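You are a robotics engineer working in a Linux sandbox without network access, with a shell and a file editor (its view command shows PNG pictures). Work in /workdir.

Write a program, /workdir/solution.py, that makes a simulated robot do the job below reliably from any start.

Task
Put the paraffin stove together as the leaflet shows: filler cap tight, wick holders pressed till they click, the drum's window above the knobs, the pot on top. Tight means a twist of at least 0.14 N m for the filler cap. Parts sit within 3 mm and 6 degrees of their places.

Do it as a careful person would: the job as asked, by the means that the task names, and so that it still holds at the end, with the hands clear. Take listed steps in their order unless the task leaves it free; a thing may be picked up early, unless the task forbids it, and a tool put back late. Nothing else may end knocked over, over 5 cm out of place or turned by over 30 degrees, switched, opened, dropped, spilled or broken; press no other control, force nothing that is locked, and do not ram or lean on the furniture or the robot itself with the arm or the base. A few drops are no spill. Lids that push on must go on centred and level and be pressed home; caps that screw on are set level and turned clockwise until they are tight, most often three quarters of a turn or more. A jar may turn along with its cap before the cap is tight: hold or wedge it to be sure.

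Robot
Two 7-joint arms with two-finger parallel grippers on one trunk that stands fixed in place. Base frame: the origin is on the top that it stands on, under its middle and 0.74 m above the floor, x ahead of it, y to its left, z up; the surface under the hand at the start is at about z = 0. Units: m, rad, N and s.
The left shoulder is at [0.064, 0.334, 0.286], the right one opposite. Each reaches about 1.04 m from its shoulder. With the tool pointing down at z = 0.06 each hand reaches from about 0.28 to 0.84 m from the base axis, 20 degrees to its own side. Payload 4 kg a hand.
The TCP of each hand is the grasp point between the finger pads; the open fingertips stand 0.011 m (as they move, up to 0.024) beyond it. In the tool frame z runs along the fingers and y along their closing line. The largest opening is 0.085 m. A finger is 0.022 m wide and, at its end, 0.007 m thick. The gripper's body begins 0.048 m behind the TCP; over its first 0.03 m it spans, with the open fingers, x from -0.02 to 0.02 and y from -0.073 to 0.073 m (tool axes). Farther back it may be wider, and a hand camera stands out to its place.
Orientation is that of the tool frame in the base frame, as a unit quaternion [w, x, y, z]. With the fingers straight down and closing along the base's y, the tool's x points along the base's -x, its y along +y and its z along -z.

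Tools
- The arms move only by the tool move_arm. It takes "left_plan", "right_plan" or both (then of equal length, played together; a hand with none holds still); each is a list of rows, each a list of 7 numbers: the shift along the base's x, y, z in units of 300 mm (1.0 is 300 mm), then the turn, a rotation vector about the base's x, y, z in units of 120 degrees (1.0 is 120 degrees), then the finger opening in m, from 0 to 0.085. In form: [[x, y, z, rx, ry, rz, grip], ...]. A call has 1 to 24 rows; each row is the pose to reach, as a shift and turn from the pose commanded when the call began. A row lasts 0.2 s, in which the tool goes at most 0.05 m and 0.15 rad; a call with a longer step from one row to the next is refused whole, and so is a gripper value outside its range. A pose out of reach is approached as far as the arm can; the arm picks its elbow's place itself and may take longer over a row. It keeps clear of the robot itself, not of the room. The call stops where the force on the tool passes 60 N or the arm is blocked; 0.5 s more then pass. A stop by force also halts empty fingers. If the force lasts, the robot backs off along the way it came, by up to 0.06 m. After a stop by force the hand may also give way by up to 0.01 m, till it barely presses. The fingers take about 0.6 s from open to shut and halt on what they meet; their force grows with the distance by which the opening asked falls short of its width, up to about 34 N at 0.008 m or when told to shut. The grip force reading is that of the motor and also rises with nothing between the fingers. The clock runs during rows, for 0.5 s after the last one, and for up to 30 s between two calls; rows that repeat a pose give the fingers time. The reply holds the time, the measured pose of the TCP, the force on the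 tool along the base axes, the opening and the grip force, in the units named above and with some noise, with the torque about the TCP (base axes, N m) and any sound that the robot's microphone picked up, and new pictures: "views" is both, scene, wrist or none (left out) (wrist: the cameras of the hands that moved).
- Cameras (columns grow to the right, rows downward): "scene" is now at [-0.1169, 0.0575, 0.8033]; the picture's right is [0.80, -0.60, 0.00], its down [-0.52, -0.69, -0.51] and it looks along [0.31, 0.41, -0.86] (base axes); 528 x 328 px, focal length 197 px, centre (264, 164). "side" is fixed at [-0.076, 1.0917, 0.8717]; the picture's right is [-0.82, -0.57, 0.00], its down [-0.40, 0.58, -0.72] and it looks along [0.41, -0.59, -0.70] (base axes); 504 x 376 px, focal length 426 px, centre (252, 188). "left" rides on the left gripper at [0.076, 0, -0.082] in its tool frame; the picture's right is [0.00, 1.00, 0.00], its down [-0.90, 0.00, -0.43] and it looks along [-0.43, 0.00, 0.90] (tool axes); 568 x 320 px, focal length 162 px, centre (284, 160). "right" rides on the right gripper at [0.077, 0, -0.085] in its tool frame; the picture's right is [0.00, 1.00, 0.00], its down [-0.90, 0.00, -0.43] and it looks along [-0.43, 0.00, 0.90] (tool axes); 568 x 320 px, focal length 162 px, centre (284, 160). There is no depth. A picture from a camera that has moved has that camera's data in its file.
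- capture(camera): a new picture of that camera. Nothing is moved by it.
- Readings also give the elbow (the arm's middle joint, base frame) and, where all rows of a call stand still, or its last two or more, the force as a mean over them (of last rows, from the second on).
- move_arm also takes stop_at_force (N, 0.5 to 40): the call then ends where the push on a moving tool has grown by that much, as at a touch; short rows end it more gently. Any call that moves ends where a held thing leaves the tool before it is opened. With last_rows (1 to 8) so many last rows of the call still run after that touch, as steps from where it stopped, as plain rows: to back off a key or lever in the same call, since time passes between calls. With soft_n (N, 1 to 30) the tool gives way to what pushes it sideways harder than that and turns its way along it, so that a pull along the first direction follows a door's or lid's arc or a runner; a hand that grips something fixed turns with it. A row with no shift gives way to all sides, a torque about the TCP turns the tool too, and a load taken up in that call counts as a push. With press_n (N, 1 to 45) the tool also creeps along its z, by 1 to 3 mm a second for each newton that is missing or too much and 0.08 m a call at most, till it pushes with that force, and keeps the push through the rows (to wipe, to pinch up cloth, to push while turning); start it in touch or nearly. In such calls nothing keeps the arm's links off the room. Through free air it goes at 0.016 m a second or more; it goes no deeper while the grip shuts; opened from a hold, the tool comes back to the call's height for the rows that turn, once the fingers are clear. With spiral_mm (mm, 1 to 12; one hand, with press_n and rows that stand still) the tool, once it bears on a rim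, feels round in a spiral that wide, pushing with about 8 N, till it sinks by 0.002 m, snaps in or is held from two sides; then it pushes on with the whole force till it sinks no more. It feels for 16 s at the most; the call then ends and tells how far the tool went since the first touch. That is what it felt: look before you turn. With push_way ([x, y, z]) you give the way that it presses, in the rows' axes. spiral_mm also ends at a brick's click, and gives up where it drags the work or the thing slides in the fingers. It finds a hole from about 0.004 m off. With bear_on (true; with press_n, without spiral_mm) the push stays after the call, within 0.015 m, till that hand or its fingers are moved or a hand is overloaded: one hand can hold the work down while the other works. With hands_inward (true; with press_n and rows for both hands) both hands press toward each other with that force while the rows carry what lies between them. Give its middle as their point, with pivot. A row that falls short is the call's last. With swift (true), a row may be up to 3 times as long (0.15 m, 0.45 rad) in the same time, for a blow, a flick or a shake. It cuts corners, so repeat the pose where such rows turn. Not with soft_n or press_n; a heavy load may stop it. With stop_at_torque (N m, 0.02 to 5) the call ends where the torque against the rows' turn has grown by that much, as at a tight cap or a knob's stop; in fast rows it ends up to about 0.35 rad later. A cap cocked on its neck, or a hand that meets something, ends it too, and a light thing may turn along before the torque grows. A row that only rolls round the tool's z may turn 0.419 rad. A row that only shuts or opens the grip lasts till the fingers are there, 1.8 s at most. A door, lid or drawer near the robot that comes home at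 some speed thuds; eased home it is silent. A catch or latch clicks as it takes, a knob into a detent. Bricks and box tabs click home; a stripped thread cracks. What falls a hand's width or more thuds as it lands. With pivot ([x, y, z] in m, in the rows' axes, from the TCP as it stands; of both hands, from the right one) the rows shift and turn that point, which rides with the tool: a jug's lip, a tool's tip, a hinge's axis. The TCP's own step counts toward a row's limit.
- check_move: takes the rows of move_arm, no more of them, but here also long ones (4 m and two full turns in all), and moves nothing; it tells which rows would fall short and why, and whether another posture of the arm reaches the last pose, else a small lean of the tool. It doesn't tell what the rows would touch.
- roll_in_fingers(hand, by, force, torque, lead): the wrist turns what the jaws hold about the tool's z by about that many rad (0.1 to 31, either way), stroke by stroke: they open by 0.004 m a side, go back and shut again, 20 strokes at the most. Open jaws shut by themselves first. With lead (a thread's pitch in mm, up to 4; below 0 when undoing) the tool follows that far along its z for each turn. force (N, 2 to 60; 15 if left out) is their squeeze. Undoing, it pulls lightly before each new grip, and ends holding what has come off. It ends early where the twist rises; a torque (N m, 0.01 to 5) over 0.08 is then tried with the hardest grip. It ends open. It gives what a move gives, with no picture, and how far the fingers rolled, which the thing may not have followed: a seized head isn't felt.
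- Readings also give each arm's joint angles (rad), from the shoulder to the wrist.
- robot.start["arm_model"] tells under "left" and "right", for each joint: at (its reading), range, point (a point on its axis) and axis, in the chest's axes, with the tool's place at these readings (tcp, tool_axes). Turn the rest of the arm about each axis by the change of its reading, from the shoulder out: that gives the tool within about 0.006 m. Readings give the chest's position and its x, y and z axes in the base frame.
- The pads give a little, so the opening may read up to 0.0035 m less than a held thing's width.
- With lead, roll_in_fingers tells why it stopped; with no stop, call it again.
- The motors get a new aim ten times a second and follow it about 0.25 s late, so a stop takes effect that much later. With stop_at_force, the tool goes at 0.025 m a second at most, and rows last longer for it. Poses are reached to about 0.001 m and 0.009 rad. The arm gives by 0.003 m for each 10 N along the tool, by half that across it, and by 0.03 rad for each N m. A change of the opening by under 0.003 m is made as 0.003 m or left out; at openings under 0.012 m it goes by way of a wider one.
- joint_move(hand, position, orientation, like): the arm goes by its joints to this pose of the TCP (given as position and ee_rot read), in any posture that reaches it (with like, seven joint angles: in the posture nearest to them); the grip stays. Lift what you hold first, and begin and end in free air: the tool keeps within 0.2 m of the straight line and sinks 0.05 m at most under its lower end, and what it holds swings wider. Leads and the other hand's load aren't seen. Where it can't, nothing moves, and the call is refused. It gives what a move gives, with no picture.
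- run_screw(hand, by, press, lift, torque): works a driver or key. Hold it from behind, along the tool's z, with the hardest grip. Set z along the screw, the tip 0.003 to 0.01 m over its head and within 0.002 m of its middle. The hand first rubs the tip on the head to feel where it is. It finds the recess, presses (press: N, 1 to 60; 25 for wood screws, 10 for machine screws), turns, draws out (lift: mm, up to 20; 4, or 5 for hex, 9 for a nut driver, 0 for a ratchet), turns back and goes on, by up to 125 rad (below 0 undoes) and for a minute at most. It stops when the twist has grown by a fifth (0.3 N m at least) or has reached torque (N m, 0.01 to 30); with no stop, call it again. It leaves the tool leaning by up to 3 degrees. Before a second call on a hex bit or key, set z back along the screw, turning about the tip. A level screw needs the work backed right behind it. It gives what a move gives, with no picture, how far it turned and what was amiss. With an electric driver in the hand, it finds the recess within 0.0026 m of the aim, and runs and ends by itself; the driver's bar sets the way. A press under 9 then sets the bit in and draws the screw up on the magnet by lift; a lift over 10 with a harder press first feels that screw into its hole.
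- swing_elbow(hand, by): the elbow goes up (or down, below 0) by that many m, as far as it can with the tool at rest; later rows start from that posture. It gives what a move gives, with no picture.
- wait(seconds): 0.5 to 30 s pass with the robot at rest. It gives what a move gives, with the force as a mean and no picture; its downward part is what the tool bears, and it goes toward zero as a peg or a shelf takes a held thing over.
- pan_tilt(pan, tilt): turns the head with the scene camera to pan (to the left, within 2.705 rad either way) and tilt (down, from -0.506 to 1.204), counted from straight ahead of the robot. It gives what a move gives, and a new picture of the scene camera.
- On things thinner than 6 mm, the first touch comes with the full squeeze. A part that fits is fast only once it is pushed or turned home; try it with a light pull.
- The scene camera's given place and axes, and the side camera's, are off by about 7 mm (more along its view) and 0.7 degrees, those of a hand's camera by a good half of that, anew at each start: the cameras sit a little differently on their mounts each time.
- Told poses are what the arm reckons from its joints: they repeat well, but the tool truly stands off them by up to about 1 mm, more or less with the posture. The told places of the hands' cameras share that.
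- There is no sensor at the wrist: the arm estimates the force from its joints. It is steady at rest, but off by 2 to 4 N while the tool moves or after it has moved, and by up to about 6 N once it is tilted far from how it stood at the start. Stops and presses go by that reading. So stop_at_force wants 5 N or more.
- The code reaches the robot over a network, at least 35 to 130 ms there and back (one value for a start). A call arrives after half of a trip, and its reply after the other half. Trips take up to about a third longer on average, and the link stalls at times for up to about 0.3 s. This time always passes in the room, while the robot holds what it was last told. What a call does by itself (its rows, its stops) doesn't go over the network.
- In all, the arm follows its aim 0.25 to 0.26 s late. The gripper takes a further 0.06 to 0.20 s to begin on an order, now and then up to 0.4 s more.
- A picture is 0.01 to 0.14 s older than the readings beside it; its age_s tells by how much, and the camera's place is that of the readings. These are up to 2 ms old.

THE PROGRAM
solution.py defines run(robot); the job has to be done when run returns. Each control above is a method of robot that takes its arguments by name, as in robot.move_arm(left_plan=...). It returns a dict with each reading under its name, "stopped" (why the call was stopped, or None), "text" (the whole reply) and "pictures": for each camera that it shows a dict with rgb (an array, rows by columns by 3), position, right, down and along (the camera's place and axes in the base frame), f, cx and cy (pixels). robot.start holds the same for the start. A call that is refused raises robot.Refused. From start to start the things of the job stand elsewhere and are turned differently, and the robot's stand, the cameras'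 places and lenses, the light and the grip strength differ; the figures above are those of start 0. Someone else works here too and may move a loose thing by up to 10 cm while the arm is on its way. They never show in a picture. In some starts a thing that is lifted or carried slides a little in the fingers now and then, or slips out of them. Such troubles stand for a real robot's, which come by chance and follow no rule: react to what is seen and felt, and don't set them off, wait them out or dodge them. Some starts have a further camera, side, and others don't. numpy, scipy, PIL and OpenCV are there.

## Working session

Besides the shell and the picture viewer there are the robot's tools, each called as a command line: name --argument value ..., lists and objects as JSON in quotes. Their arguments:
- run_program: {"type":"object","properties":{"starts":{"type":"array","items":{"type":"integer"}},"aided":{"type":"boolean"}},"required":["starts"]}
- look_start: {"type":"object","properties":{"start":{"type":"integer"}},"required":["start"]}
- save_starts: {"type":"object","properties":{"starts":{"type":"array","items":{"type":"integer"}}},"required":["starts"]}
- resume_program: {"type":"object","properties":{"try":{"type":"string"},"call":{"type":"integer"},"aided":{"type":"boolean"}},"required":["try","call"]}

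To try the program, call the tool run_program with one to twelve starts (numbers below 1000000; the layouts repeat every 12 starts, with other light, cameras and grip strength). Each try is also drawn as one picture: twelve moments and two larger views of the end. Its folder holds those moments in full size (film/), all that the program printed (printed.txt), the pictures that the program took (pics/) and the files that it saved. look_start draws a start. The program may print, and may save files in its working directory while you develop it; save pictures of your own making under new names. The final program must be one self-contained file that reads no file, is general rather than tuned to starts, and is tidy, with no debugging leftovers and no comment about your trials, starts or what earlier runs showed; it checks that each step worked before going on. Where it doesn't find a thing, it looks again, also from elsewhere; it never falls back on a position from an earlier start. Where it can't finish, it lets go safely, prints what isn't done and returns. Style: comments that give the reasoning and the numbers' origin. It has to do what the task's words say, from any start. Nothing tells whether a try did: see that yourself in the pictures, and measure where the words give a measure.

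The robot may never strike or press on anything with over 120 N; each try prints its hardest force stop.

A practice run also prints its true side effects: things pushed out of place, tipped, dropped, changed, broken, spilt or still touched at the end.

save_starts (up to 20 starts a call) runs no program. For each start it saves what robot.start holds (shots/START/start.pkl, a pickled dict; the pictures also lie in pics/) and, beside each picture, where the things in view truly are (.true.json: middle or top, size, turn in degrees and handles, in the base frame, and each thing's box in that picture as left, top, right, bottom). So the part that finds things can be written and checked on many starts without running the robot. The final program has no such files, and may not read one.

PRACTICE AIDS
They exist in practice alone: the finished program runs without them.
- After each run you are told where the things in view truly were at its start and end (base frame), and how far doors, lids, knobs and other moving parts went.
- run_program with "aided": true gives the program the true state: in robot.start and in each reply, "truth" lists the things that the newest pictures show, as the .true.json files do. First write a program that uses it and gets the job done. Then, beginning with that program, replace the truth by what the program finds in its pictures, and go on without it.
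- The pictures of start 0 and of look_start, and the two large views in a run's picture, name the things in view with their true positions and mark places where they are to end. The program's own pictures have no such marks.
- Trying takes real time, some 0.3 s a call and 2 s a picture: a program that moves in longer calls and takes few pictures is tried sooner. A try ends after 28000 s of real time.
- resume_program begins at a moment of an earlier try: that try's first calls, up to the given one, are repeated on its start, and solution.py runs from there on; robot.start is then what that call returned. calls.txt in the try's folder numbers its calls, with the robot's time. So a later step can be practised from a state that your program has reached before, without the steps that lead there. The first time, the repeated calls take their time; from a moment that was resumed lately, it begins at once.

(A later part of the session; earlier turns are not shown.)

```bash
cd /workdir && cat build.sh && wc -l src/* && cat src/a_vision.py
```

```text
#!/bin/bash
# build.sh dev | final
cd /workdir
if [ "$1" = dev ]; then cat src/a_vision.py src/b_arm.py src/c_job.py src/d_dev.py > solution.py
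else cat src/a_vision.py src/b_arm.py src/c_job.py | grep -v '#DEV$' > solution.py; fi
python3 -m py_compile solution.py && wc -l solution.py
  625 src/a_vision.py
  289 src/b_arm.py
  504 src/c_job.py
   52 src/d_dev.py
 1470 total
"""Puts the paraffin stove together in the leaflet's order.

Every thing has a model of its edges.  A hand's camera fits these models to
its pictures: on the trays, in the fingers and on the stove.  A planner picks
the hand, turn and lean that reach a part and its seat without touching
anything else.  Units are m, rad and N; poses are 4 x 4 matrices.
"""
import cv2
import numpy as np
from scipy.ndimage import distance_transform_edt
from scipy.optimize import least_squares
from scipy.spatial.transform import Rotation

UP = np.array([0.0, 0.0, 1.0])
rad = np.radians
norm = np.linalg.norm


class Trouble(Exception):
    """A step did not work; the text says what was seen or felt."""


# ---------------------------------------------------------------- poses

def pose(place=(0, 0, 0), turn=(0, 0, 0)):
    """The pose at a place, turned by a rotation vector."""
    T = np.eye(4)
    T[:3, :3] = cv2.Rodrigues(np.array(turn, float))[0]
    T[:3, 3] = place
    return T


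def upright(place, yaw=0.0):
    return pose(place, (0, 0, yaw))


def inv(T):
    return np.linalg.inv(T)


def apply(T, points):
    return points @ T[:3, :3].T + T[:3, 3]


def yaw_of(T):
    return np.arctan2(T[1, 0] - T[0, 1], T[0, 0] + T[1, 1])


def tilt_of(T):
    return np.arccos(np.clip(T[2, 2], -1, 1))


def turn_of(T):
    return Rotation.from_matrix(T[:3, :3]).as_rotvec()


def wrap(angle, period=2 * np.pi):
    return (angle + period / 2) % period - period / 2


def radial(angle):
    angle = np.asarray(angle, float)
    return np.stack([np.cos(angle), np.sin(angle), 0 * angle], -1)


def unit(v):
    return v / np.maximum(norm(v, axis=-1, keepdims=True), 1e-12)


def grid(*axes):
    return np.stack(np.meshgrid(*axes, indexing="ij"), -1).reshape(-1, len(axes))


def span(half, step):
    n = int(round(half / step))
    return np.arange(-n, n + 1) * step


# ---------------------------------------------------------------- shapes

# An edge's contrast: weights on (red, green, blue) whose sum is larger inside
# the edge than outside.  ANY is for edges whose sign depends on the light.
ANY = np.zeros(3)
LIGHT = np.array([0.58, 0.58, 0.58])
WHITE = np.array([0.3, 0.3, 0.9])
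BRASS = np.array([1.0, 0.0, -0.6])      # against enamel, even in a highlight
NO_BLUE = np.array([0.3, 0.0, -1.1])    # brass against tray and table
GREY = np.array([-1.2, 0.0, 0.7])       # against the warm tray and the table
TEAL = np.array([-1.2, 0.3, 0.3])


class Shape:
    """The edges and the bulk of a thing, in its own frame (origin at its foot).

    lathes: turned bodies as (x, y, bore, outline's contrast, [(r, z), ...]),
        the outer profile from the foot up.
    rings: level circles that show as edges, (x, y, r, z, contrast).
    lines: other edges, (points, outward directions, contrast, test); the test
        tells from the direction to the eye where a point shows.
    """

    def __init__(self, lathes, rings, lines=(), bulk=()):
        self.lathes, self.rings, self.lines = lathes, rings, lines
        solids = list(bulk)
        for x, y, bore, _, profile in lathes:
            for (r0, z0), (r1, z1) in zip(profile, profile[1:]):
                n = 1 + int(abs(r1 - r0) / 0.003)
                r, z = np.linspace(r0, r1, n + 1), np.linspace(z0, z1, n + 1)
                solids += [(x, y, bore, min(r[i:i + 2]), z[i], z[i + 1]) for i in range(n) if z1 > z0]
        self.solids = np.array(solids)      # upright tubes: x, y, inner r, outer r, foot, top
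        self.radius = (norm(self.solids[:, :2], axis=1) + self.solids[:, 3]).max()
        self.height = self.solids[:, 5].max()

    def edges(self, eye, step):
        """Rows of (point, tangent, outward direction, contrast) as seen from the eye."""
        rows = [np.zeros((0, 12))]

        def add(point, tangent, out, contrast):
            rows.append(np.hstack(np.broadcast_arrays(point, tangent, out, contrast)))

        def circle(r):
            n = max(16, int(2 * np.pi * r / step))
            return radial(np.arange(n) * 2 * np.pi / n)

        for x, y, r, z, contrast in self.rings:
            out = circle(r)
            add([x, y, z] + r * out, np.cross(UP, out), out, contrast)
        for x, y, _, contrast, profile in self.lathes:
            if contrast is None:
                continue
            e = eye - [x, y, 0]
            below = (0.0, -1.0)
            for (r0, z0), (r1, z1) in zip(profile, profile[1:]):
                face = (z1 - z0, r0 - r1)   # the band's normal: outward and upward parts
                # A corner of the profile is outline where one of its two faces looks at the eye.
                out = circle(r0)
                front = [nr * (out @ e - r0) + nz * (e[2] - z0) > 0 for nr, nz in (below, face)]
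                out = out[front[0] != front[1]]
                add([x, y, z0] + r0 * out, np.cross(UP, out), out, contrast)
                below = face
                # The band itself is outline along the two lines where the view grazes it.
                cosine = (r0 - face[1] / max(face[0], 1e-9) * (e[2] - z0)) / max(norm(e[:2]), 1e-9)
                n = int((z1 - z0) / step + 0.5)
                if abs(cosine) < 0.9 and n:
                    t = (np.arange(n)[:, None] + 0.5) / n
                    for out in radial(np.arctan2(e[1], e[0]) + np.arccos(cosine) * np.array([-1, 1])):
                        along = (r1 - r0) * out + (z1 - z0) * UP
                        add([x, y, z0] + r0 * out + t * along, unit(along), out, contrast)
        for points, out, contrast, test in self.lines:
            keep = test(unit(eye - points), points, out) & (np.arange(len(points)) % max(1, round(step / 0.001)) == 0)
            add(points[keep], unit(np.gradient(points, axis=0))[keep], out[keep], contrast)
        return np.vstack(rows)

    def hides(self, points, eye):
        """Which of the points have some of this body between them and the eye."""
        x, y, inner, outer, foot, top = self.solids.T[:, :, None]
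        ray = eye - points
        rise = np.where(np.abs(ray[:, 2]) < 1e-6, 1e-6, ray[:, 2])
        ends = (foot + 3e-4 - points[:, 2]) / rise, (top - 3e-4 - points[:, 2]) / rise
        t0, t1 = np.maximum(np.minimum(*ends), 0), np.minimum(np.maximum(*ends), 1)
        px, py = points[:, 0] - x, points[:, 1] - y
        nearest = -(px * ray[:, 0] + py * ray[:, 1]) / np.maximum((ray[:, :2] ** 2).sum(1), 1e-12)
        r0, r1, least = (np.hypot(px + t * ray[:, 0], py + t * ray[:, 1])
                         for t in (t0, t1, np.clip(nearest, t0, np.maximum(t0, t1))))
        return ((t1 > t0) & (least < outer - 3e-4) & (np.maximum(r0, r1) > inner + 3e-4)).any(0)

    def distance(self, points):
        """How far the points (of any array shape) lie outside this body."""
        best = np.full(points.shape[:-1], np.inf)
        for x, y, inner, outer, foot, top in self.solids:
            r = np.hypot(points[..., 0] - x, points[..., 1] - y)
            side = np.maximum(r - outer, inner - r) if inner else r - outer
            level = np.maximum(points[..., 2] - top, foot - points[..., 2])
            outside = np.hypot(np.maximum(side, 0), np.maximum(level, 0))
            best = np.minimum(best, outside + np.minimum(np.maximum(side, level), 0))
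        return best


def stretch(a, b):
    """Points a millimetre apart from a to b."""
    return np.linspace(a, b, int(norm(np.subtract(b, a)) / 0.001) + 2)


# All sizes below were measured on close pictures of the things.
TUBES = 0.037 * radial(rad([90, 210, 330]))
NECK = np.array([0.126, 0.0, 0.0])
TRAY_FLOOR = 0.006


def tank_shape(x0=-0.091, x1=0.157, half=0.0867, corner=0.035, top=0.0473):
    """Origin under the middle of the brass ring, x toward the filler neck, knobs at -y."""
    centres = np.array([[x1 - corner, half - corner, top], [x0 + corner, half - corner, top],
                        [x0 + corner, corner - half, top], [x1 - corner, corner - half, top]])
    points, outs = [], []
    for i, centre in enumerate(centres):
        arc = radial(rad(90 * i + np.linspace(1, 89, 46)))
        side = stretch(centre, centres[(i + 1) % 4])
        outs += [arc, np.tile(radial(rad(90 * i + 90)), (len(side), 1))]
        points += [centre + corner * arc, side + corner * outs[-1]]
    # The top's border is a sharp edge only where the wall under it faces away.
    border = (np.vstack(points), np.vstack(outs), TEAL, lambda eye, _, out: (eye * out).sum(1) < -0.05)
    lathes = [(x, y, 0, None, [(0.010, 0.05), (0.010, 0.078)]) for x, y, _ in TUBES]
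    lathes += [(0, 0, 0.062, None, [(0.0645, 0.05), (0.0645, 0.0605)]),
               (NECK[0], 0, 0, None, [(0.016, 0.05), (0.016, 0.0604), (0.010, 0.0604), (0.010, 0.072)])]
    rings = [(0, 0, 0.0645, 0.0605, BRASS), (0, 0, 0.062, 0.0605, -BRASS),
             (NECK[0], 0, 0.010, 0.072, BRASS), (NECK[0], 0, 0.016, 0.0604, BRASS)]
    rings += [(x, y, 0.010, 0.078, BRASS) for x, y, _ in TUBES]
    bulk = [(x, y, 0, corner, 0, top) for x, y, _ in centres]
    bulk += [(x, 0, 0, half, 0, top) for x in (x0 + half, x1 - half)]
    return Shape(lathes, rings, [border], bulk)


def drum_shape(width=0.021, low=0.033, high=0.065):
    """The window's two dark panes lie at -y; they are `width` to each side, from `low` to `high`."""
    def on_wall(a, b):
        s, z = stretch(a, b).T
        return 0.070 * radial(s / 0.070 - np.pi / 2) + z[:, None] * UP

    def facing(eye, points, _):
        return (eye * unit(points * [1, 1, 0])).sum(1) > 0.2

    lines = []
    for sign, z in ((-1, low), (1, high)):
        side = on_wall((sign * width, low), (sign * width, high))
        level = on_wall((-width, z), (width, z))
        lines += [(side, sign * unit(np.cross(UP, side)), -LIGHT, facing),
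                  (level, np.tile(sign * UP, (len(level), 1)), -LIGHT, facing)]
    return Shape([(0, 0, 0.0665, ANY, [(0.070, 0), (0.070, 0.110)])],
                 [(0, 0, 0.070, 0.110, LIGHT), (0, 0, 0.0665, 0.110, -LIGHT), (0, 0, 0.0665, 0, ANY)], lines)


def grate_shape(half=0.0036, hub=0.0187, inner=0.0568):
    """A ring whose lip sinks into the drum, and six spokes, one of them along x."""
    lines = []
    for k in range(6):
        for sign in (-1, 1):
            out = sign * radial(rad(60 * k + 90))
            points = stretch(0.024 * radial(rad(60 * k)), 0.050 * radial(rad(60 * k))) + half * out + 0.022 * UP
            lines.append((points, np.tile(out, (len(points), 1)), ANY, lambda eye, *_: eye[:, 2] > 0))
    return Shape([(0, 0, inner, None, [(0.064, 0), (0.064, 0.009), (0.072, 0.009), (0.072, 0.022)])],
                 [(0, 0, r, 0.022, ANY) for r in (0.072, inner, hub)],
                 lines, [(0, 0, 0, hub, 0.012, 0.022)])


SHAPES = {
    "tank": tank_shape(),
    "wick holder": Shape(
        [(0, 0, 0.0117, NO_BLUE, [(0.0204, 0), (0.0204, 0.0048), (0.016, 0.007), (0.016, 0.030)]),
         (0, 0, 0.0117, None, [(0.0151, 0.030), (0.0151, 0.036)])],
        [(0, 0, 0.0151, 0.036, WHITE), (0, 0, 0.0117, 0.036, -WHITE)]),
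    "filler cap": Shape(
        [(0, 0, 0, NO_BLUE, [(0.0164, 0), (0.0164, 0.0177), (0.0143, 0.021)])],
        [(0, 0, 0.0143, 0.021, ANY)]),
    "flame cap": Shape(
        [(0, 0, 0, ANY, [(0.0205, 0), (0.0205, 0.0535), (0.0197, 0.055)])],
        [(0, 0, 0.0197, 0.055, ANY)]),
    "drum": drum_shape(),
    "grate": grate_shape(),
    "pot": Shape(
        [(0, 0, 0, GREY, [(0.0274, 0), (0.0365, 0.0143), (0.0388, 0.0335), (0.0342, 0.0538),
                          (0.0257, 0.0698), (0.0269, 0.0921)]),
         (0, 0, 0, None, [(0.0089, 0.0921), (0.0089, 0.108)])],
        [(0, 0, 0.0269, 0.0921, ANY), (0, 0, 0.0089, 0.108, ANY)]),
}
# A material that each thing must show, on a circle (r, z) round its axis.
MARKS = {"tank": ("teal", 0.080, 0.05), "wick holder": ("brass", 0.0185, 0.005),
         "filler cap": ("brass", 0.008, 0.021), "flame cap": ("grey", 0.012, 0.055),
         "drum": (None, 0, 0), "grate": ("dark", 0.0645, 0.022), "pot": ("dark", 0.018, 0.092)}
# After what turn about its axis a thing looks the same; 0 for any.
PERIOD = {"tank": 2 * np.pi, "drum": 2 * np.pi, "grate": np.pi / 3}


def finger_tip(gap):
    """How far the fingertips stand beyond the TCP: they swing on links of 0.057 m."""
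    return np.sqrt(0.057 ** 2 - (gap / 2 - 0.005) ** 2) - 0.032


def finger_boxes(gap):
    """The fingers and the palm as boxes (low corner, high corner) in the tool frame."""
    y, tip = gap / 2, finger_tip(gap)
    one = [((-0.011, y, tip - 0.038), (0.011, y + 0.008, tip)),
           ((-0.0135, y, tip - 0.06), (0.0135, y + 0.026, tip - 0.036)),
           ((-0.02, min(y, 0.02), -0.10), (0.02, max(y + 0.033, 0.064), tip - 0.048))]
    other = [((a[0], -b[1], a[2]), (b[0], -a[1], b[2])) for a, b in one]
    return np.array(one + other + [((-0.0375, -0.043, -0.13), (0.0375, 0.043, -0.066))])


class Thing:
    """A thing in the room.  It stands free, or rides on a parent: a hand or the tank."""

    def __init__(self, kind, local, parent=None):
        self.kind, self.shape, self.local, self.parent = kind, SHAPES[kind], local, parent

    @property
    def pose(self):
        return self.local if self.parent is None else self.parent.pose @ self.local

    @pose.setter
    def pose(self, T):
        self.local = T if self.parent is None else inv(self.parent.pose) @ T

    @property
    def place(self):
        return self.pose[:3, 3]

    def attach(self, parent):
        T = self.pose
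        self.parent = parent
        self.pose = T


# ---------------------------------------------------------------- pictures

# Least and most red/green, blue/green and green.  Ratios ignore light and
# shade; the bounds leave room for a colour cast of about 6 %.
MATERIALS = {
    "table": ((0.68, 0.72, 35), (0.92, 0.97, 256)),
    "tray": ((0.98, 0.64, 35), (1.2, 0.88, 256)),
    "teal": ((0.0, 0.7, 25), (0.66, 1.2, 256)),
    "brass": ((0.9, 0.0, 20), (2.5, 0.62, 257)),
    "grey": ((0.84, 0.87, 20), (1.08, 1.2, 257)),
    "dark": ((0.8, 0.87, 10), (1.1, 1.25, 140)),
}


def told_pose(picture):
    T = np.eye(4)
    T[:3] = np.array([picture[k] for k in ("right", "down", "along", "position")]).T
    T[:3, :3] = Rotation.from_matrix(T[:3, :3]).as_matrix()
    return T


def sample(image, pixels):
    """The image's values at pixel positions of any array shape; zero outside."""
    flat = pixels.reshape(-1, 2).astype(np.float32)
    padded = np.resize(flat, (-(-len(flat) // 1024) or 1, 1024, 2))
    values = cv2.remap(image, padded, None, cv2.INTER_LINEAR)
    return values.reshape((-1,) + image.shape[2:])[:len(flat)].reshape(pixels.shape[:-1] + image.shape[2:])


class View:
    """One picture.  That of a hand's camera takes its pose from the tool and the mount."""

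    def __init__(self, picture, hand=None):
        self.rgb = cv2.GaussianBlur(np.asarray(picture["rgb"], np.float32), (0, 0), 0.5)
        self.f, self.centre = picture["f"], np.array([picture["cx"], picture["cy"]]) - 0.5
        self.hand, self.base = hand, told_pose(picture) if hand is None else hand.pose
        self.open = np.zeros(self.rgb.shape[:2], np.float32)      # 1 where the room shows
        self.open[4:-4, 4:-4] = 1
        self.masks = {}
        if hand is not None:
            margin = 0.002 if hand.calibrated else 0.012
            for low, high in finger_boxes(hand.gap):
                corners = grid(*np.array([low - margin, high + margin]).T)
                corners[:, 2] = np.maximum(corners[:, 2], -0.085)   # keeps them ahead of the lens
                outline = cv2.convexHull(self.project(apply(self.base, corners)).astype(np.int32))
                cv2.fillConvexPoly(self.open, outline, 0)

    @property
    def pose(self):
        return self.base if self.hand is None else self.base @ self.hand.mount

    @property
    def eye(self):
        return self.pose[:3, 3]

    def project(self, points):
        seen = apply(inv(self.pose), points)
        pixels = seen[..., :2] / np.maximum(seen[..., 2:], 0.005) * self.f + self.centre
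        return np.where(seen[..., 2:] > 0.005, pixels, -1e4)

    def shows(self, points, things):
        """Which points lie in the picture, behind neither the fingers nor one of the things."""
        seen = sample(self.open, self.project(points)) > 0.99
        for thing in things:
            back = inv(thing.pose)
            seen[seen] = ~thing.shape.hides(apply(back, points[seen]), apply(back, self.eye))
        return seen

    def colour(self, material):
        """1 where the picture has that material's colour."""
        if material not in self.masks:
            r, g, b = cv2.GaussianBlur(self.rgb, (0, 0), 0.6).transpose(2, 0, 1) + 1
            low, high = MATERIALS[material]
            self.masks[material] = cv2.inRange(np.dstack([r / g, b / g, g]), low, high) / np.float32(255) * self.open
        return self.masks[material]


class Edges:
    """The edge points of some things that a view should show, in the base frame."""

    def __init__(self, view, group, things, spacing=2.0):
        rows = []
        for thing in group:
            T = thing.pose
            eye = apply(inv(T), view.eye)
            e = thing.shape.edges(eye, spacing * norm(eye - thing.shape.height * UP) / view.f)
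            rows.append(np.hstack([apply(T, e[:, :3]), e[:, 3:6] @ T[:3, :3].T, e[:, 6:9] @ T[:3, :3].T, e[:, 9:]]))
        rows = np.vstack(rows)
        rows = rows[view.shows(rows[:, :3], things)]
        self.view, self.points, self.contrast = view, rows[:, :3], rows[:, 9:]
        self.pixels = view.project(self.points)
        self.along = unit(view.project(self.points + 1e-4 * rows[:, 3:6]) - self.pixels)
        across = self.along[:, ::-1] * [1, -1]
        outward = view.project(self.points + 1e-4 * rows[:, 6:9]) - self.pixels
        self.across = across * np.sign((outward * across).sum(1, keepdims=True) + 1e-12)

    def strength(self, step):
        """A colour step (inside less outside; edge points first) in the sense expected."""
        contrast = self.contrast.reshape((len(step),) + (1,) * (step.ndim - 2) + (3,))
        return np.where(contrast.any(-1), (step * contrast).sum(-1), norm(step, axis=-1))

    def score(self, motions):
        """For each motion of the things, how many points then lie on a fitting edge."""
        moved = np.einsum("mij,nj->nmi", motions[:, :3, :3], self.points) + motions[:, :3, 3]
        pixels = self.view.project(moved)
        across, along = (sample(self.view.rgb, pixels - d[:, None]) - sample(self.view.rgb, pixels + d[:, None])
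                         for d in (self.across, self.along))
        fits = np.clip((self.strength(across) - norm(along, axis=-1)) / 30, 0, 1)
        return (fits * sample(self.view.open, pixels)).sum(0)

    def match(self, reach):
        """For each point, how many pixels outward the picture's edge lies, and how strong it is."""
        t = span(reach + 1, 0.5)
        line = self.pixels[:, None] + self.across[:, None] * t[:, None]
        profile = sum(sample(self.view.rgb, line + k * self.along[:, None]) for k in (-1, 0, 1)) / 3
        g, t = self.strength(profile[:, :-2] - profile[:, 2:]), t[2:-2]
        a, b, c = g[:, :-2], g[:, 1:-1], g[:, 2:]
        rank = np.where((b >= a) & (b > c), b * np.exp(-(t / reach) ** 2), 0)
        best = np.arange(len(g)), rank.argmax(1)
        a, b, c = a[best], b[best], c[best]
        return t[best[1]] + 0.25 * (a - c) / np.minimum(a - 2 * b + c, -1e-6), np.where(rank[best] > 0, b, 0)


def riders(thing, things):
    return [thing] + [t for t in things if t.parent is thing]


def search(thing, things, views, moves, frame=None):
    """Applies that one of the moves (shift and turn in a frame, or its own) which fits the views best."""
    frame = thing.pose if frame is None else frame
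    motions = frame @ np.array([pose(m[:3], m[3:]) for m in moves]) @ inv(frame)
    score = np.zeros(len(moves))
    for view in views:
        edges = Edges(view, riders(thing, things), things, spacing=4.0)
        if len(edges.points):
            score += edges.score(motions)
    thing.pose = motions[score.argmax()] @ thing.pose


def fit(thing, things, views, slack, hand=None, reaches=(3, 2, 1.5, 1.5)):
    """Moves the thing, with what rides on it, till its edges lie on those in the views.

    slack: how far it is expected to be off, as shift and turn in its own frame (0: fixed).
    With a hand, the mount of that hand's camera is fitted too.
    """
    sigma = np.r_[slack, [0.008] * 3 + [0.012] * 3 if hand else [0] * 6]
    free = np.flatnonzero(sigma)
    first, mount, x = thing.pose, hand and hand.mount, np.zeros(12)

    def put(x):
        thing.pose = first @ pose(x[:3], x[3:6])
        if hand:
            hand.mount = mount @ pose(x[6:9], x[9:])

    for reach in reaches:
        found = [e for e in (Edges(v, riders(thing, things), things) for v in views) if len(e.points)]
        if not found:
            break
        own = [apply(inv(thing.pose), e.points) for e in found]
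        offset, strength = np.hstack([e.match(reach) for e in found])

        def shifts(x):
            put(x)
            return np.hstack([((e.view.project(apply(thing.pose, p)) - e.pixels) * e.across).sum(1)
                              for e, p in zip(found, own)])

        J = np.array([shifts(x + 1e-5 * np.eye(12)[i]) / 1e-5 for i in free]).T
        step = np.zeros(len(free))
        for _ in range(6):      # Gauss-Newton with Cauchy weights, so that wrong matches count little
            w = np.clip((strength - 4) / 20, 0, 1) / (1 + ((offset - J @ step) / (0.3 * reach)) ** 2)
            step = np.linalg.solve(J.T * w @ J + np.diag(sigma[free] ** -2.0),
                                   J.T * w @ offset - x[free] / sigma[free] ** 2)
        x[free] += step
        put(x)


def support(group, things, views):
    """The share of the group's visible edge points that lie on an edge; few points count less."""
    good = total = 0
    for view in views:
        edges = Edges(view, group, things)
        if len(edges.points):
            offset, strength = edges.match(2.5)
            good, total = good + np.sum((np.abs(offset) < 0.9) & (strength > 7)), total + len(offset)
    return good / max(total, 40)


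def share(material, points, things, views):
    """The share of the points in sight that have the material's colour (None if none is in sight)."""
    values = []
    for view in views:
        values += list(sample(view.colour(material), view.project(points[view.shows(points, things)])))
    return np.mean(values) if values else None


def ring_votes(thing, things, views, near, reach, cell=0.002):
    """Places within reach of `near` where the upright thing's rings show, the likeliest first.

    Each picture is laid flat at a ring's height; there, edges vote for the
    middles that they run round.
    """
    axis = span(reach + 0.08, cell)
    plane = (grid(axis, axis, [0.0]) + [near[0], near[1], thing.place[2]]).reshape(len(axis), len(axis), 3)
    rings = {}
    for rider in riders(thing, things):
        for x, y, r, z, _ in rider.shape.rings:
            centre = apply(inv(thing.pose) @ rider.pose, np.array([x, y, z]))
            if norm(centre[:2]) < 0.004 and z > 0:
                rings.setdefault(centre[2], []).append(r)
    votes, seen = 0, 0.3
    for z, radii in rings.items():
        x, y = np.meshgrid(*[span(max(radii) + cell, cell)] * 2, indexing="ij")
        band = sum(np.maximum(1 - np.abs(np.hypot(x, y) - r) / cell, 0) / r for r in radii)
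        band, angle = (band / band.sum()).astype(np.float32), 2 * np.arctan2(y, x).astype(np.float32)
        for view in views:
            pixels = view.project(plane + z * UP)
            flat, shown = sample(view.rgb, pixels), sample(view.open, pixels)
            gx, gy = cv2.Sobel(flat, -1, 0, 1), cv2.Sobel(flat, -1, 1, 0)
            xx, yy, xy = ((a * b) @ np.ones(3, np.float32) for a, b in ((gx, gx), (gy, gy), (gx, gy)))
            weight = shown / (xx + yy + 60 ** 2)
            votes = votes + (cv2.filter2D((xx - yy) * weight, -1, band * np.cos(angle))
                             + cv2.filter2D(2 * xy * weight, -1, band * np.sin(angle)))
            seen = seen + cv2.filter2D(shown, -1, band)
    votes = votes / seen * (norm(plane[..., :2] - near[:2], axis=-1) < reach)
    peaks = (votes == cv2.dilate(votes, np.ones((9, 9)))) & (votes > 0.12)
    return plane[peaks][np.argsort(-votes[peaks])]


def overlaps(thing, things):
    """Whether the thing's middle lies where another thing stands."""
    middle = apply(thing.pose, thing.shape.height / 2 * UP) * [1, 1, 0]
    for other in things:
        if other is not thing and other.parent is None:
            solids = other.shape.solids
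            feet = apply(other.pose, np.c_[solids[:, :2], solids[:, 4:].mean(1)]) * [1, 1, 0]
            if (norm(feet - middle, axis=1) < solids[:, 3] + 0.008).any():
                return True
    return False


def plausible(thing, things, views, least=0.45):
    """Whether the views show the thing where it is thought to be, by its edges and its colour."""
    material, r, z = MARKS[thing.kind]
    points = apply(thing.pose, r * radial(np.arange(24) * np.pi / 12) + (z + 0.001) * UP)
    colour = share(material, points, things, views) if material else None
    return (colour is None or colour > 0.35) and support(riders(thing, things), things, views) > least


def read_window(drum, things, views):
    """Turns the drum's model to where its window shows as a dark patch on the wall; tells if it does."""
    angles = rad(np.arange(0, 360, 2))
    dark, seen = np.zeros(180), np.zeros(180)
    for view in views:
        for z in (0.042, 0.049, 0.056):
            points = apply(drum.pose, 0.0705 * radial(angles) + z * UP)
            outward = radial(angles) @ drum.pose[:3, :3].T
            shown = view.shows(points, things) & ((unit(view.eye - points) * outward).sum(1) > 0.2)
            green = sample(view.rgb, view.project(points))[:, 1]
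            if shown.any():
                dark, seen = dark + shown * (green < 0.5 * np.percentile(green[shown], 75)), seen + shown
    # The panes span 34 degrees; cream wall has to show beside them.
    apart = np.abs(wrap(angles[:, None] - angles))
    template = (apart < rad(16)) / 16 - ((apart > rad(22)) & (apart < rad(34))) / 12
    score = template @ ((2 * dark - seen) / np.maximum(seen, 1))
    if score.max() < 1.1:
        return False
    drum.pose = drum.pose @ upright((0, 0, 0), angles[score.argmax()] + np.pi / 2)
    fit(drum, things, views, [0.002, 0.002, 0, 0, 0, 0.05])
    return True


def settle(thing, things, views, turn=0.0, sink=0.0):
    """Fits a standing thing that is up to 0.01 m, and up to `turn`, off its supposed pose."""
    step = 0.9 * min(norm(v.eye - thing.place) for v in views) / views[0].f      # about a pixel
    shifts = grid(*[span(0.01, max(step, 0.001))] * 2, [0], [0], [0], [0])
    search(thing, things, views, shifts)
    if turn and thing.kind in ("tank", "grate"):
        search(thing, things, views, grid(*[[0]] * 5, span(turn, rad(1.5))))
        search(thing, things, views, shifts)
    fit(thing, things, views, [0.004, 0.004, sink, 0, 0, 0.03 * (thing.kind in PERIOD)])


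def stand(thing, things, views):
    """Sets a free thing on the tray's floor or on the table, whichever shows round it; tells if one does."""
    ring = thing.place * [1, 1, 0] + (thing.shape.radius + 0.01) * radial(np.arange(36) * np.pi / 18)
    tray, table = (share(m, ring, things, views) or 0 for m in ("tray", "table"))
    thing.pose = upright([*thing.place[:2], 0.0 if table > tray else TRAY_FLOOR], yaw_of(thing.pose))
    return tray + table > 0.3


def find(thing, things, views, near, reach, sink=0.0):
    """Looks for an upright thing within reach of a place.  Leaves its pose as it was if it fails."""
    before = thing.pose
    thing.pose = upright([*before[:2, 3], 0.0 if thing.kind == "tank" else TRAY_FLOOR], yaw_of(before))
    for place in ring_votes(thing, things, views, near, reach)[:15]:
        thing.pose = upright(place, yaw_of(before))
        if overlaps(thing, things) or thing.kind != "tank" and not stand(thing, things, views):
            continue
        settle(thing, things, views, PERIOD.get(thing.kind, 0) / 2, sink)
        if plausible(thing, things, views) and not overlaps(thing, things):
            return True
    thing.pose = before
    return False


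def colour_peaks(material, height, size, views, count):
    """The middles of the largest patches of a material, of about that size, on a level plane."""
    x, y = np.arange(-0.3, 1.2, 0.01), np.arange(-1.1, 1.1, 0.01)
    plane = grid(x, y, [height]).reshape(len(x), len(y), 3)
    hits = sum(sample(v.colour(material), v.project(plane)) for v in views)
    seen = sum(sample(v.open, v.project(plane)) for v in views)
    cover = cv2.GaussianBlur(hits / (seen + 0.5), (0, 0), size / 0.03)
    peaks = (cover == cv2.dilate(cover, np.ones((25, 25)))) & (cover > 0.1)
    return plane[peaks][np.argsort(-cover[peaks])][:count]
```

```bash
cd /workdir && cat src/b_arm.py
```

```text
# ---------------------------------------------------------------- arms

UPPER_ARM, FOREARM, HAND = 0.421, 0.3145, 0.3095      # from robot.start["arm_model"]
OPEN = 0.085
YAWS = rad(np.arange(0, 360, 10))


def facing(yaw, lean):
    """The tool pointing down, camera toward -x, leant about its closing line, then turned.

    A lean below zero lifts the camera over what the fingers hold.
    """
    return upright((0, 0, 0), yaw) @ pose(turn=(0, np.pi - lean, 0))


def raised(T, height):
    T = np.array(T)
    T[..., 2, 3] += height
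    return T


def eased(length):
    """Shares of a way of so many full rows, with a soft start and end so that a load is not jerked."""
    n = int(np.ceil(length))
    steps = np.array([0.35, 0.7] + [1.0] * (n - 2) + [0.7, 0.35] if length > 0.6 else [1.0])
    return np.cumsum(steps) / steps.sum()


def line(a, b, step=0.04):
    """Poses on the straight way from a to b, within a row's limits of 0.05 m and 0.15 rad."""
    shift, turn = b[:3, 3] - a[:3, 3], turn_of(b @ inv(a))
    return [pose(a[:3, 3] + t * shift, t * turn) @ pose(turn=turn_of(a))
            for t in eased(max(norm(shift) / step, norm(turn) / 0.12))]


def hand_points(gap):
    """Points over the fingers, the palm, the camera and the wrist, in the tool frame."""
    camera = [((0.035, -0.03, -0.125), (0.105, 0.03, -0.066))]
    points = []
    for low, high in np.vstack([finger_boxes(gap), camera]):
        box = grid(*[np.linspace(a, b, 2 + int((b - a) / 0.018)) for a, b in zip(low, high)])
        points.append(box[((box == low) | (box == high))[:, :2].any(1) | (box[:, 2] == high[2])])
    ring = 0.047 * radial(np.arange(10) * np.pi / 5)
    return np.vstack(points + [ring - z * UP for z in np.linspace(0.13, HAND + 0.04, 7)])


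def body_points(thing):
    """Points round a thing's foot, middle and top, in its own frame."""
    ring = thing.shape.radius * radial(np.arange(16) * np.pi / 8)
    return np.vstack([k * ring + z * thing.shape.height * UP for k, z in ((0.5, 0), (1, 0), (1, 0.5), (1, 1))])


class Hand:
    """One arm: its readings, its camera's mount, a model of its reach and its moves."""

    def __init__(self, robot, name):
        start = robot.start
        self.robot, self.name = robot, name
        self.side = 1 if name == "right" else -1
        self.shoulder = np.add(start["arm_model"][name]["point"][1], start["chest position"])
        self.read(start)
        self.mount = inv(self.pose) @ told_pose(start["pictures"][name])
        self.calibrated = False
        self.order, self.held = OPEN, None      # the opening last asked for; the thing in the fingers

    def read(self, reply):
        w, x, y, z = reply[self.name + "_ee_rot"]
        self.pose = pose(reply[self.name + "_position"], Rotation.from_quat([x, y, z, w]).as_rotvec())
        self.gap, self.joints = reply[self.name + "_finger_gap"], reply[self.name + "_joint angles"]
        self.torque = reply[self.name + "_ft_torque"][2]
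        self.reply = reply

    def call(self, tool, **arguments):
        try:
            return getattr(self.robot, tool)(**arguments)
        except self.robot.Refused as refusal:
            raise Trouble(f"{tool} was refused: {refusal}") from refusal

    def view(self):
        return View(self.call("capture", camera=self.name)["pictures"][self.name], self)

    def posture(self, T):
        """Elbow, wrist, the wrist's bend and its twist (0 with the camera outward) for tool poses."""
        y, z = T[..., :3, 1], T[..., :3, 2]
        wrist = T[..., :3, 3] - HAND * z
        v = wrist - self.shoulder
        reach, azimuth = norm(v, axis=-1), np.arctan2(v[..., 1], v[..., 0])
        rise = np.arcsin(v[..., 2] / reach) + np.arccos(
            np.clip((UPPER_ARM ** 2 + reach ** 2 - FOREARM ** 2) / (2 * UPPER_ARM * reach), -1, 1))
        elbow = self.shoulder + UPPER_ARM * (np.cos(rise)[..., None] * radial(azimuth) + np.sin(rise)[..., None] * UP)
        forearm, level = unit(wrist - elbow), radial(azimuth + np.pi / 2)
        hinge = np.cross(forearm, z)
        hinge = hinge * np.sign((hinge * level).sum(-1))[..., None] + 0.1 * level   # stays defined when straight
        twist = np.arctan2((np.cross(hinge, y) * z).sum(-1), -(hinge * y).sum(-1))
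        return elbow, wrist, np.arccos(np.clip((forearm * z).sum(-1), -1, 1)), twist

    def twist(self):
        """The wrist's twist now, on that side of its dead zone where the last joint really is."""
        joint = self.side * self.joints[6]
        return joint + wrap(self.posture(self.pose)[3] - joint)

    def strain(self, T):
        """How near tool poses come to the arm's limits: 0 at ease, about 9 at the last usable pose.

        The wrist can be 0.244 to 0.735 m from the shoulder, bend by 2.04 and twist by 3.05 rad.
        """
        _, wrist, bend, twist = self.posture(T)
        reach = norm(wrist - self.shoulder, axis=-1)
        excess = [(reach - 0.69) / 0.01, (0.285 - reach) / 0.01, (bend - 1.65) / 0.1, (np.abs(twist) - 2.0) / 0.25]
        return (np.maximum(excess, 0) ** 2).sum(0) + 0.05 * twist ** 2

    def rows(self, poses):
        return [[*((T[:3, 3] - self.pose[:3, 3]) / 0.3).tolist(),
                 *(turn_of(T @ inv(self.pose)) / rad(120)).tolist(), float(self.order)] for T in poses]

    def reaches(self, T):
        reply = self.call("check_move", **{self.name + "_plan": self.rows([T])})
        return self.name + " hand would fall short" not in reply

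    def move(self, poses, gap=None, rest=1, **options):
        """Goes through the poses; returns why it was stopped, if it was.  Notices a lost load."""
        self.order = self.order if gap is None else gap
        poses = list(poses)
        while poses:
            turns = np.cumsum([norm(turn_of(b @ inv(a))) for a, b in zip([self.pose] + poses, poses)])
            n = max(1, min(24 - rest, int(np.sum(turns < 2.8))))      # a row's turn must stay under half a turn
            chunk, poses = poses[:n], poses[n:]
            self.read(self.call("move_arm", **{self.name + "_plan": self.rows(chunk + chunk[-1:] * rest)}, **options))
            log_move(self, chunk[-1], options)  #DEV
            if self.held and self.gap < 0.5 * GRIPS[self.held.kind].width:
                part, self.held = self.held, None
                part.attach(None)
                raise Trouble(f"the {part.kind} slipped out of the fingers")
            if self.reply["stopped"] or poses and norm(self.pose[:3, 3] - chunk[-1][:3, 3]) > 0.008:
                return self.reply["stopped"] or "the arm fell short"
        return None

    def grip(self, gap):
        self.move([self.pose], gap, rest=0)

    def shift(self, goal, gap=None, step=0.04):
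        """Goes straight to a pose.  A second go takes out what the joints' friction left."""
        self.move(line(self.pose, goal, step), gap)
        if 0.0007 < norm(self.pose[:3, 3] - goal[:3, 3]) < 0.008:
            self.move([goal])
        if norm(self.pose[:3, 3] - goal[:3, 3]) > 0.008:
            raise Trouble(f"the {self.name} hand did not get where it was sent")

    def lower(self, goal):
        """Goes gently toward a pose till it touches; returns the height left.

        The force reading wanders by up to 6 N in motion, so a touch is 12 N.
        """
        self.move(line(self.pose, goal, 0.005), stop_at_force=12)
        return self.pose[2, 3] - goal[2, 3]


# ---------------------------------------------------------------- planning

class Room:
    """The things, what else stands on the table, and what poses and ways cost among them."""

    CELL, CORNER, SIZE = 0.01, np.array([-0.5, -1.2, 0.0]), (181, 241, 41)
    TALLEST = 0.30      # what is not seen to be free counts as a little taller than the leaflet

    def __init__(self, hands):
        self.hands, self.things, self.failures = hands, [], []
        self.heights = np.full(self.SIZE[:2], self.TALLEST)
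        self.cells = grid(*map(np.arange, self.SIZE[:2]), [0]).reshape(*self.SIZE[:2], 3) * self.CELL + self.CORNER
        self.carve([])

    def carve(self, views):
        """Lowers the height map wherever a picture shows table or tray behind it."""
        for view in views:
            ground = np.maximum(view.colour("table"), view.colour("tray"))
            ground = cv2.morphologyEx(ground, cv2.MORPH_CLOSE, np.ones((3, 3)))
            # Small patches are drawings on the leaflet; the erosion allows for the camera's error.
            _, labels, stats, _ = cv2.connectedComponentsWithStats(cv2.erode(ground, np.ones((5, 5))).astype(np.uint8))
            ground = ((labels > 0) & (stats[labels, cv2.CC_STAT_AREA] > 2500)).astype(np.float32)
            for z in np.arange(0, self.TALLEST, 0.02):
                free = sample(ground, view.project(self.cells + z * UP)) > 0.5
                self.heights[free] = np.minimum(self.heights[free], z)
        for thing in self.things:       # these have their own models, and will move
            if thing.parent is None:
                at_foot = apply(inv(thing.pose), self.cells + (thing.place[2] + 0.004) * UP)
                self.heights[(thing.shape.distance(at_foot) < 0.05) | (norm(at_foot, axis=-1) < 0.07)] = 0
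        solid = np.arange(self.SIZE[2]) * self.CELL < self.heights[..., None] - 0.015
        self.gaps = distance_transform_edt(~solid).astype(np.float32) * self.CELL - self.CELL

    def posts(self, hand):
        """The robot's own parts that this hand must keep off, as (end, end, radius)."""
        posts = [(np.zeros(3), 0.9 * UP, 0.04)]
        for h in self.hands:
            posts.append((h.shoulder * [1, 1, 0], h.shoulder, 0.055))
            if h is not hand:
                elbow, wrist = h.posture(h.pose)[:2]
                posts += [(h.shoulder, elbow, 0.08), (elbow, wrist, 0.08), (wrist, h.pose[:3, 3], 0.12)]
        return posts

    def clearance(self, hand, poses, own, skip=None):
        """For each tool pose, the least distance of its points `own` from anything but `skip`."""
        points = np.einsum("nij,pj->npi", poses[:, :3, :3], own) + poses[:, None, :3, 3]
        index = np.clip(np.round((points - self.CORNER) / self.CELL).astype(int), 0, np.array(self.SIZE) - 1)
        gaps = np.minimum(self.gaps[index[..., 0], index[..., 1], index[..., 2]], points[..., 2] - 0.002)
        for thing in self.things:
            if thing is not skip and not isinstance(thing.parent, Hand):
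                local = apply(inv(thing.pose), points)
                near = norm(local - thing.shape.height / 2 * UP, axis=-1) < thing.shape.radius + 0.08
                gaps[near] = np.minimum(gaps[near], thing.shape.distance(local[near]))
        elbow, wrist = hand.posture(poses)[:2]
        forearm = elbow[:, None] + np.linspace(0, 1, 5)[:, None] * (wrist - elbow)[:, None]
        least = gaps.min(1)
        for a, b, radius in self.posts(hand):
            for some, girth in ((points[:, ::2], 0.0), (forearm, 0.045)):
                t = np.clip((some - a) @ (b - a) / ((b - a) @ (b - a)), 0, 1)
                least = np.minimum(least, norm(some - a - t[..., None] * (b - a), axis=-1).min(1) - radius - girth)
        return least

    def cost(self, hand, poses, gap, lift=0.0, want=0.012, skip=None):
        """What tool poses cost that are reached from `lift` above; over about 12 they are no good."""
        flat = poses.reshape(-1, 4, 4)
        cost = np.maximum(hand.strain(flat), hand.strain(raised(flat, lift)))
        for name, T in self.failures:       # what failed is tried again only for want of anything else
            alike = (norm(flat[:, :3, 3] - T[:3, 3], axis=1) < 0.03) & (norm(flat - T, axis=(1, 2)) < 0.5)
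            cost += 4 * alike * (name == hand.name)
        usable = cost < 25
        if usable.any():
            gaps = self.clearance(hand, flat[usable], hand_points(gap), skip)
            cost[usable] += (3.5 * np.maximum(1 - gaps / want, 0)) ** 2 + 30 * (gaps < 0)
        return np.where(usable, cost, cost + 100).reshape(poses.shape[:-2])

    def route(self, hand, goal, gap):
        """Poses to the goal: up, across and down, as low as is safe, straight or round the shoulder."""
        start, own = hand.pose, hand_points(gap)
        if hand.held:
            own = np.vstack([own, apply(hand.held.local, body_points(hand.held))])
        ends = np.array([start[:3, 3], goal[:3, 3]]) - hand.shoulder
        radii, azimuths = norm(ends[:, :2], axis=1), np.arctan2(ends[:, 1], ends[:, 0])
        # The tool turns the way that keeps the wrist out of its dead zone.
        yaws = [yaw_of(T @ facing(0, 0)) for T in (start, goal)]
        wrists = np.array([hand.posture(T)[1] for T in (start, goal)]) - hand.shoulder
        about = hand.posture(goal)[3] - hand.twist() + np.diff(np.arctan2(wrists[:, 1], wrists[:, 0]))[0]
        turn = about + wrap(yaws[1] - yaws[0] - about)
        lean = turn_of(upright((0, 0, 0), -turn) @ goal @ inv(start))
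        best = None
        for cruise in (0, 0.14, 0.17, 0.20, 0.24, 0.28, 0.32, 0.36, 0.41):
            first, last = (raised(T, max(cruise - T[2, 3], 0)) for T in (start, goal))
            climb = first[2, 3] - start[2, 3] + last[2, 3] - goal[2, 3]
            if cruise and not climb or best and best[0] < 6 * climb:
                continue
            for bow in (0, 1):
                way = np.hypot(np.ptp(radii), radii.max() * np.ptp(azimuths)) if bow else norm(np.diff(ends, axis=0))
                across = []
                for t in eased(max(np.hypot(way, last[2, 3] - first[2, 3]) / 0.04, (abs(turn) + norm(lean)) / 0.125)):
                    place = first[:3, 3] + t * (last[:3, 3] - first[:3, 3])
                    if bow:
                        place[:2] = (hand.shoulder + radii @ [1 - t, t] * radial(azimuths @ [1 - t, t]))[:2]
                    across.append(upright(place, t * turn) @ pose(turn=t * lean) @ pose(turn=turn_of(start)))
                poses = np.array([first] + across)
                strain = np.maximum(hand.strain(poses).max() - hand.strain(np.array([start, goal])).max(), 0)
                gaps = self.clearance(hand, poses, own).min()
                cost = strain + (3.5 * max(1 - gaps / 0.03, 0)) ** 2 + 50 * (gaps < 0.003) + 6 * climb + 0.3 * bow
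                if best is None or cost < best[0]:
                    legs = [line(a, b) if norm(a - b) > 1e-6 else [] for a, b in ((start, first), (last, goal))]
                    best = cost, legs[0] + across + legs[1]
                    info = cruise, bow, round(float(gaps), 3), round(float(strain), 1), round(turn, 2)  #DEV
        log("route", hand.name, round(float(best[0]), 1), info, quiet=best[0] < 4)  #DEV
        if best[0] > 50:
            raise Trouble(f"there is no free way for the {hand.name} hand")
        return best[1]

    def go(self, hand, goal, gap=None):
        stopped = hand.move(self.route(hand, goal, hand.gap if gap is None else max(gap, hand.gap)), gap)
        if stopped or norm(hand.pose[:3, 3] - goal[:3, 3]) > 0.01 or norm(turn_of(hand.pose @ inv(goal))) > 0.08:
            self.failures.append((hand.name, goal))
            raise Trouble(f"the {hand.name} hand did not get where it was sent ({stopped or 'it fell short'})")

    def lookout(self, hand, target, distance, way=-UP, twist=None):
        """The cost and the tool pose from which the camera best sees a target along a way."""
        poses = np.array([facing(yaw, lean) for lean in rad(np.arange(-50, 41, 10)) for yaw in YAWS])
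        # The target is to lie 19 degrees above the picture's middle, clear of the fingers.
        ray = poses[:, :3, :3] @ hand.mount[:3, :3] @ [0, -0.33, 0.944]
        poses[:, :3, 3] = target - distance * ray - poses[:, :3, :3] @ hand.mount[:3, 3]
        cost = self.cost(hand, poses, OPEN, want=0.035) + (np.arccos(np.clip(ray @ way, -1, 1)) / 0.3) ** 2
        turned = hand.posture(poses)[3] - (hand.twist() if twist is None else twist)
        cost += (0.1 if twist is None else 1.0) * turned ** 2
        return cost.min(), poses[cost.argmin()]
```

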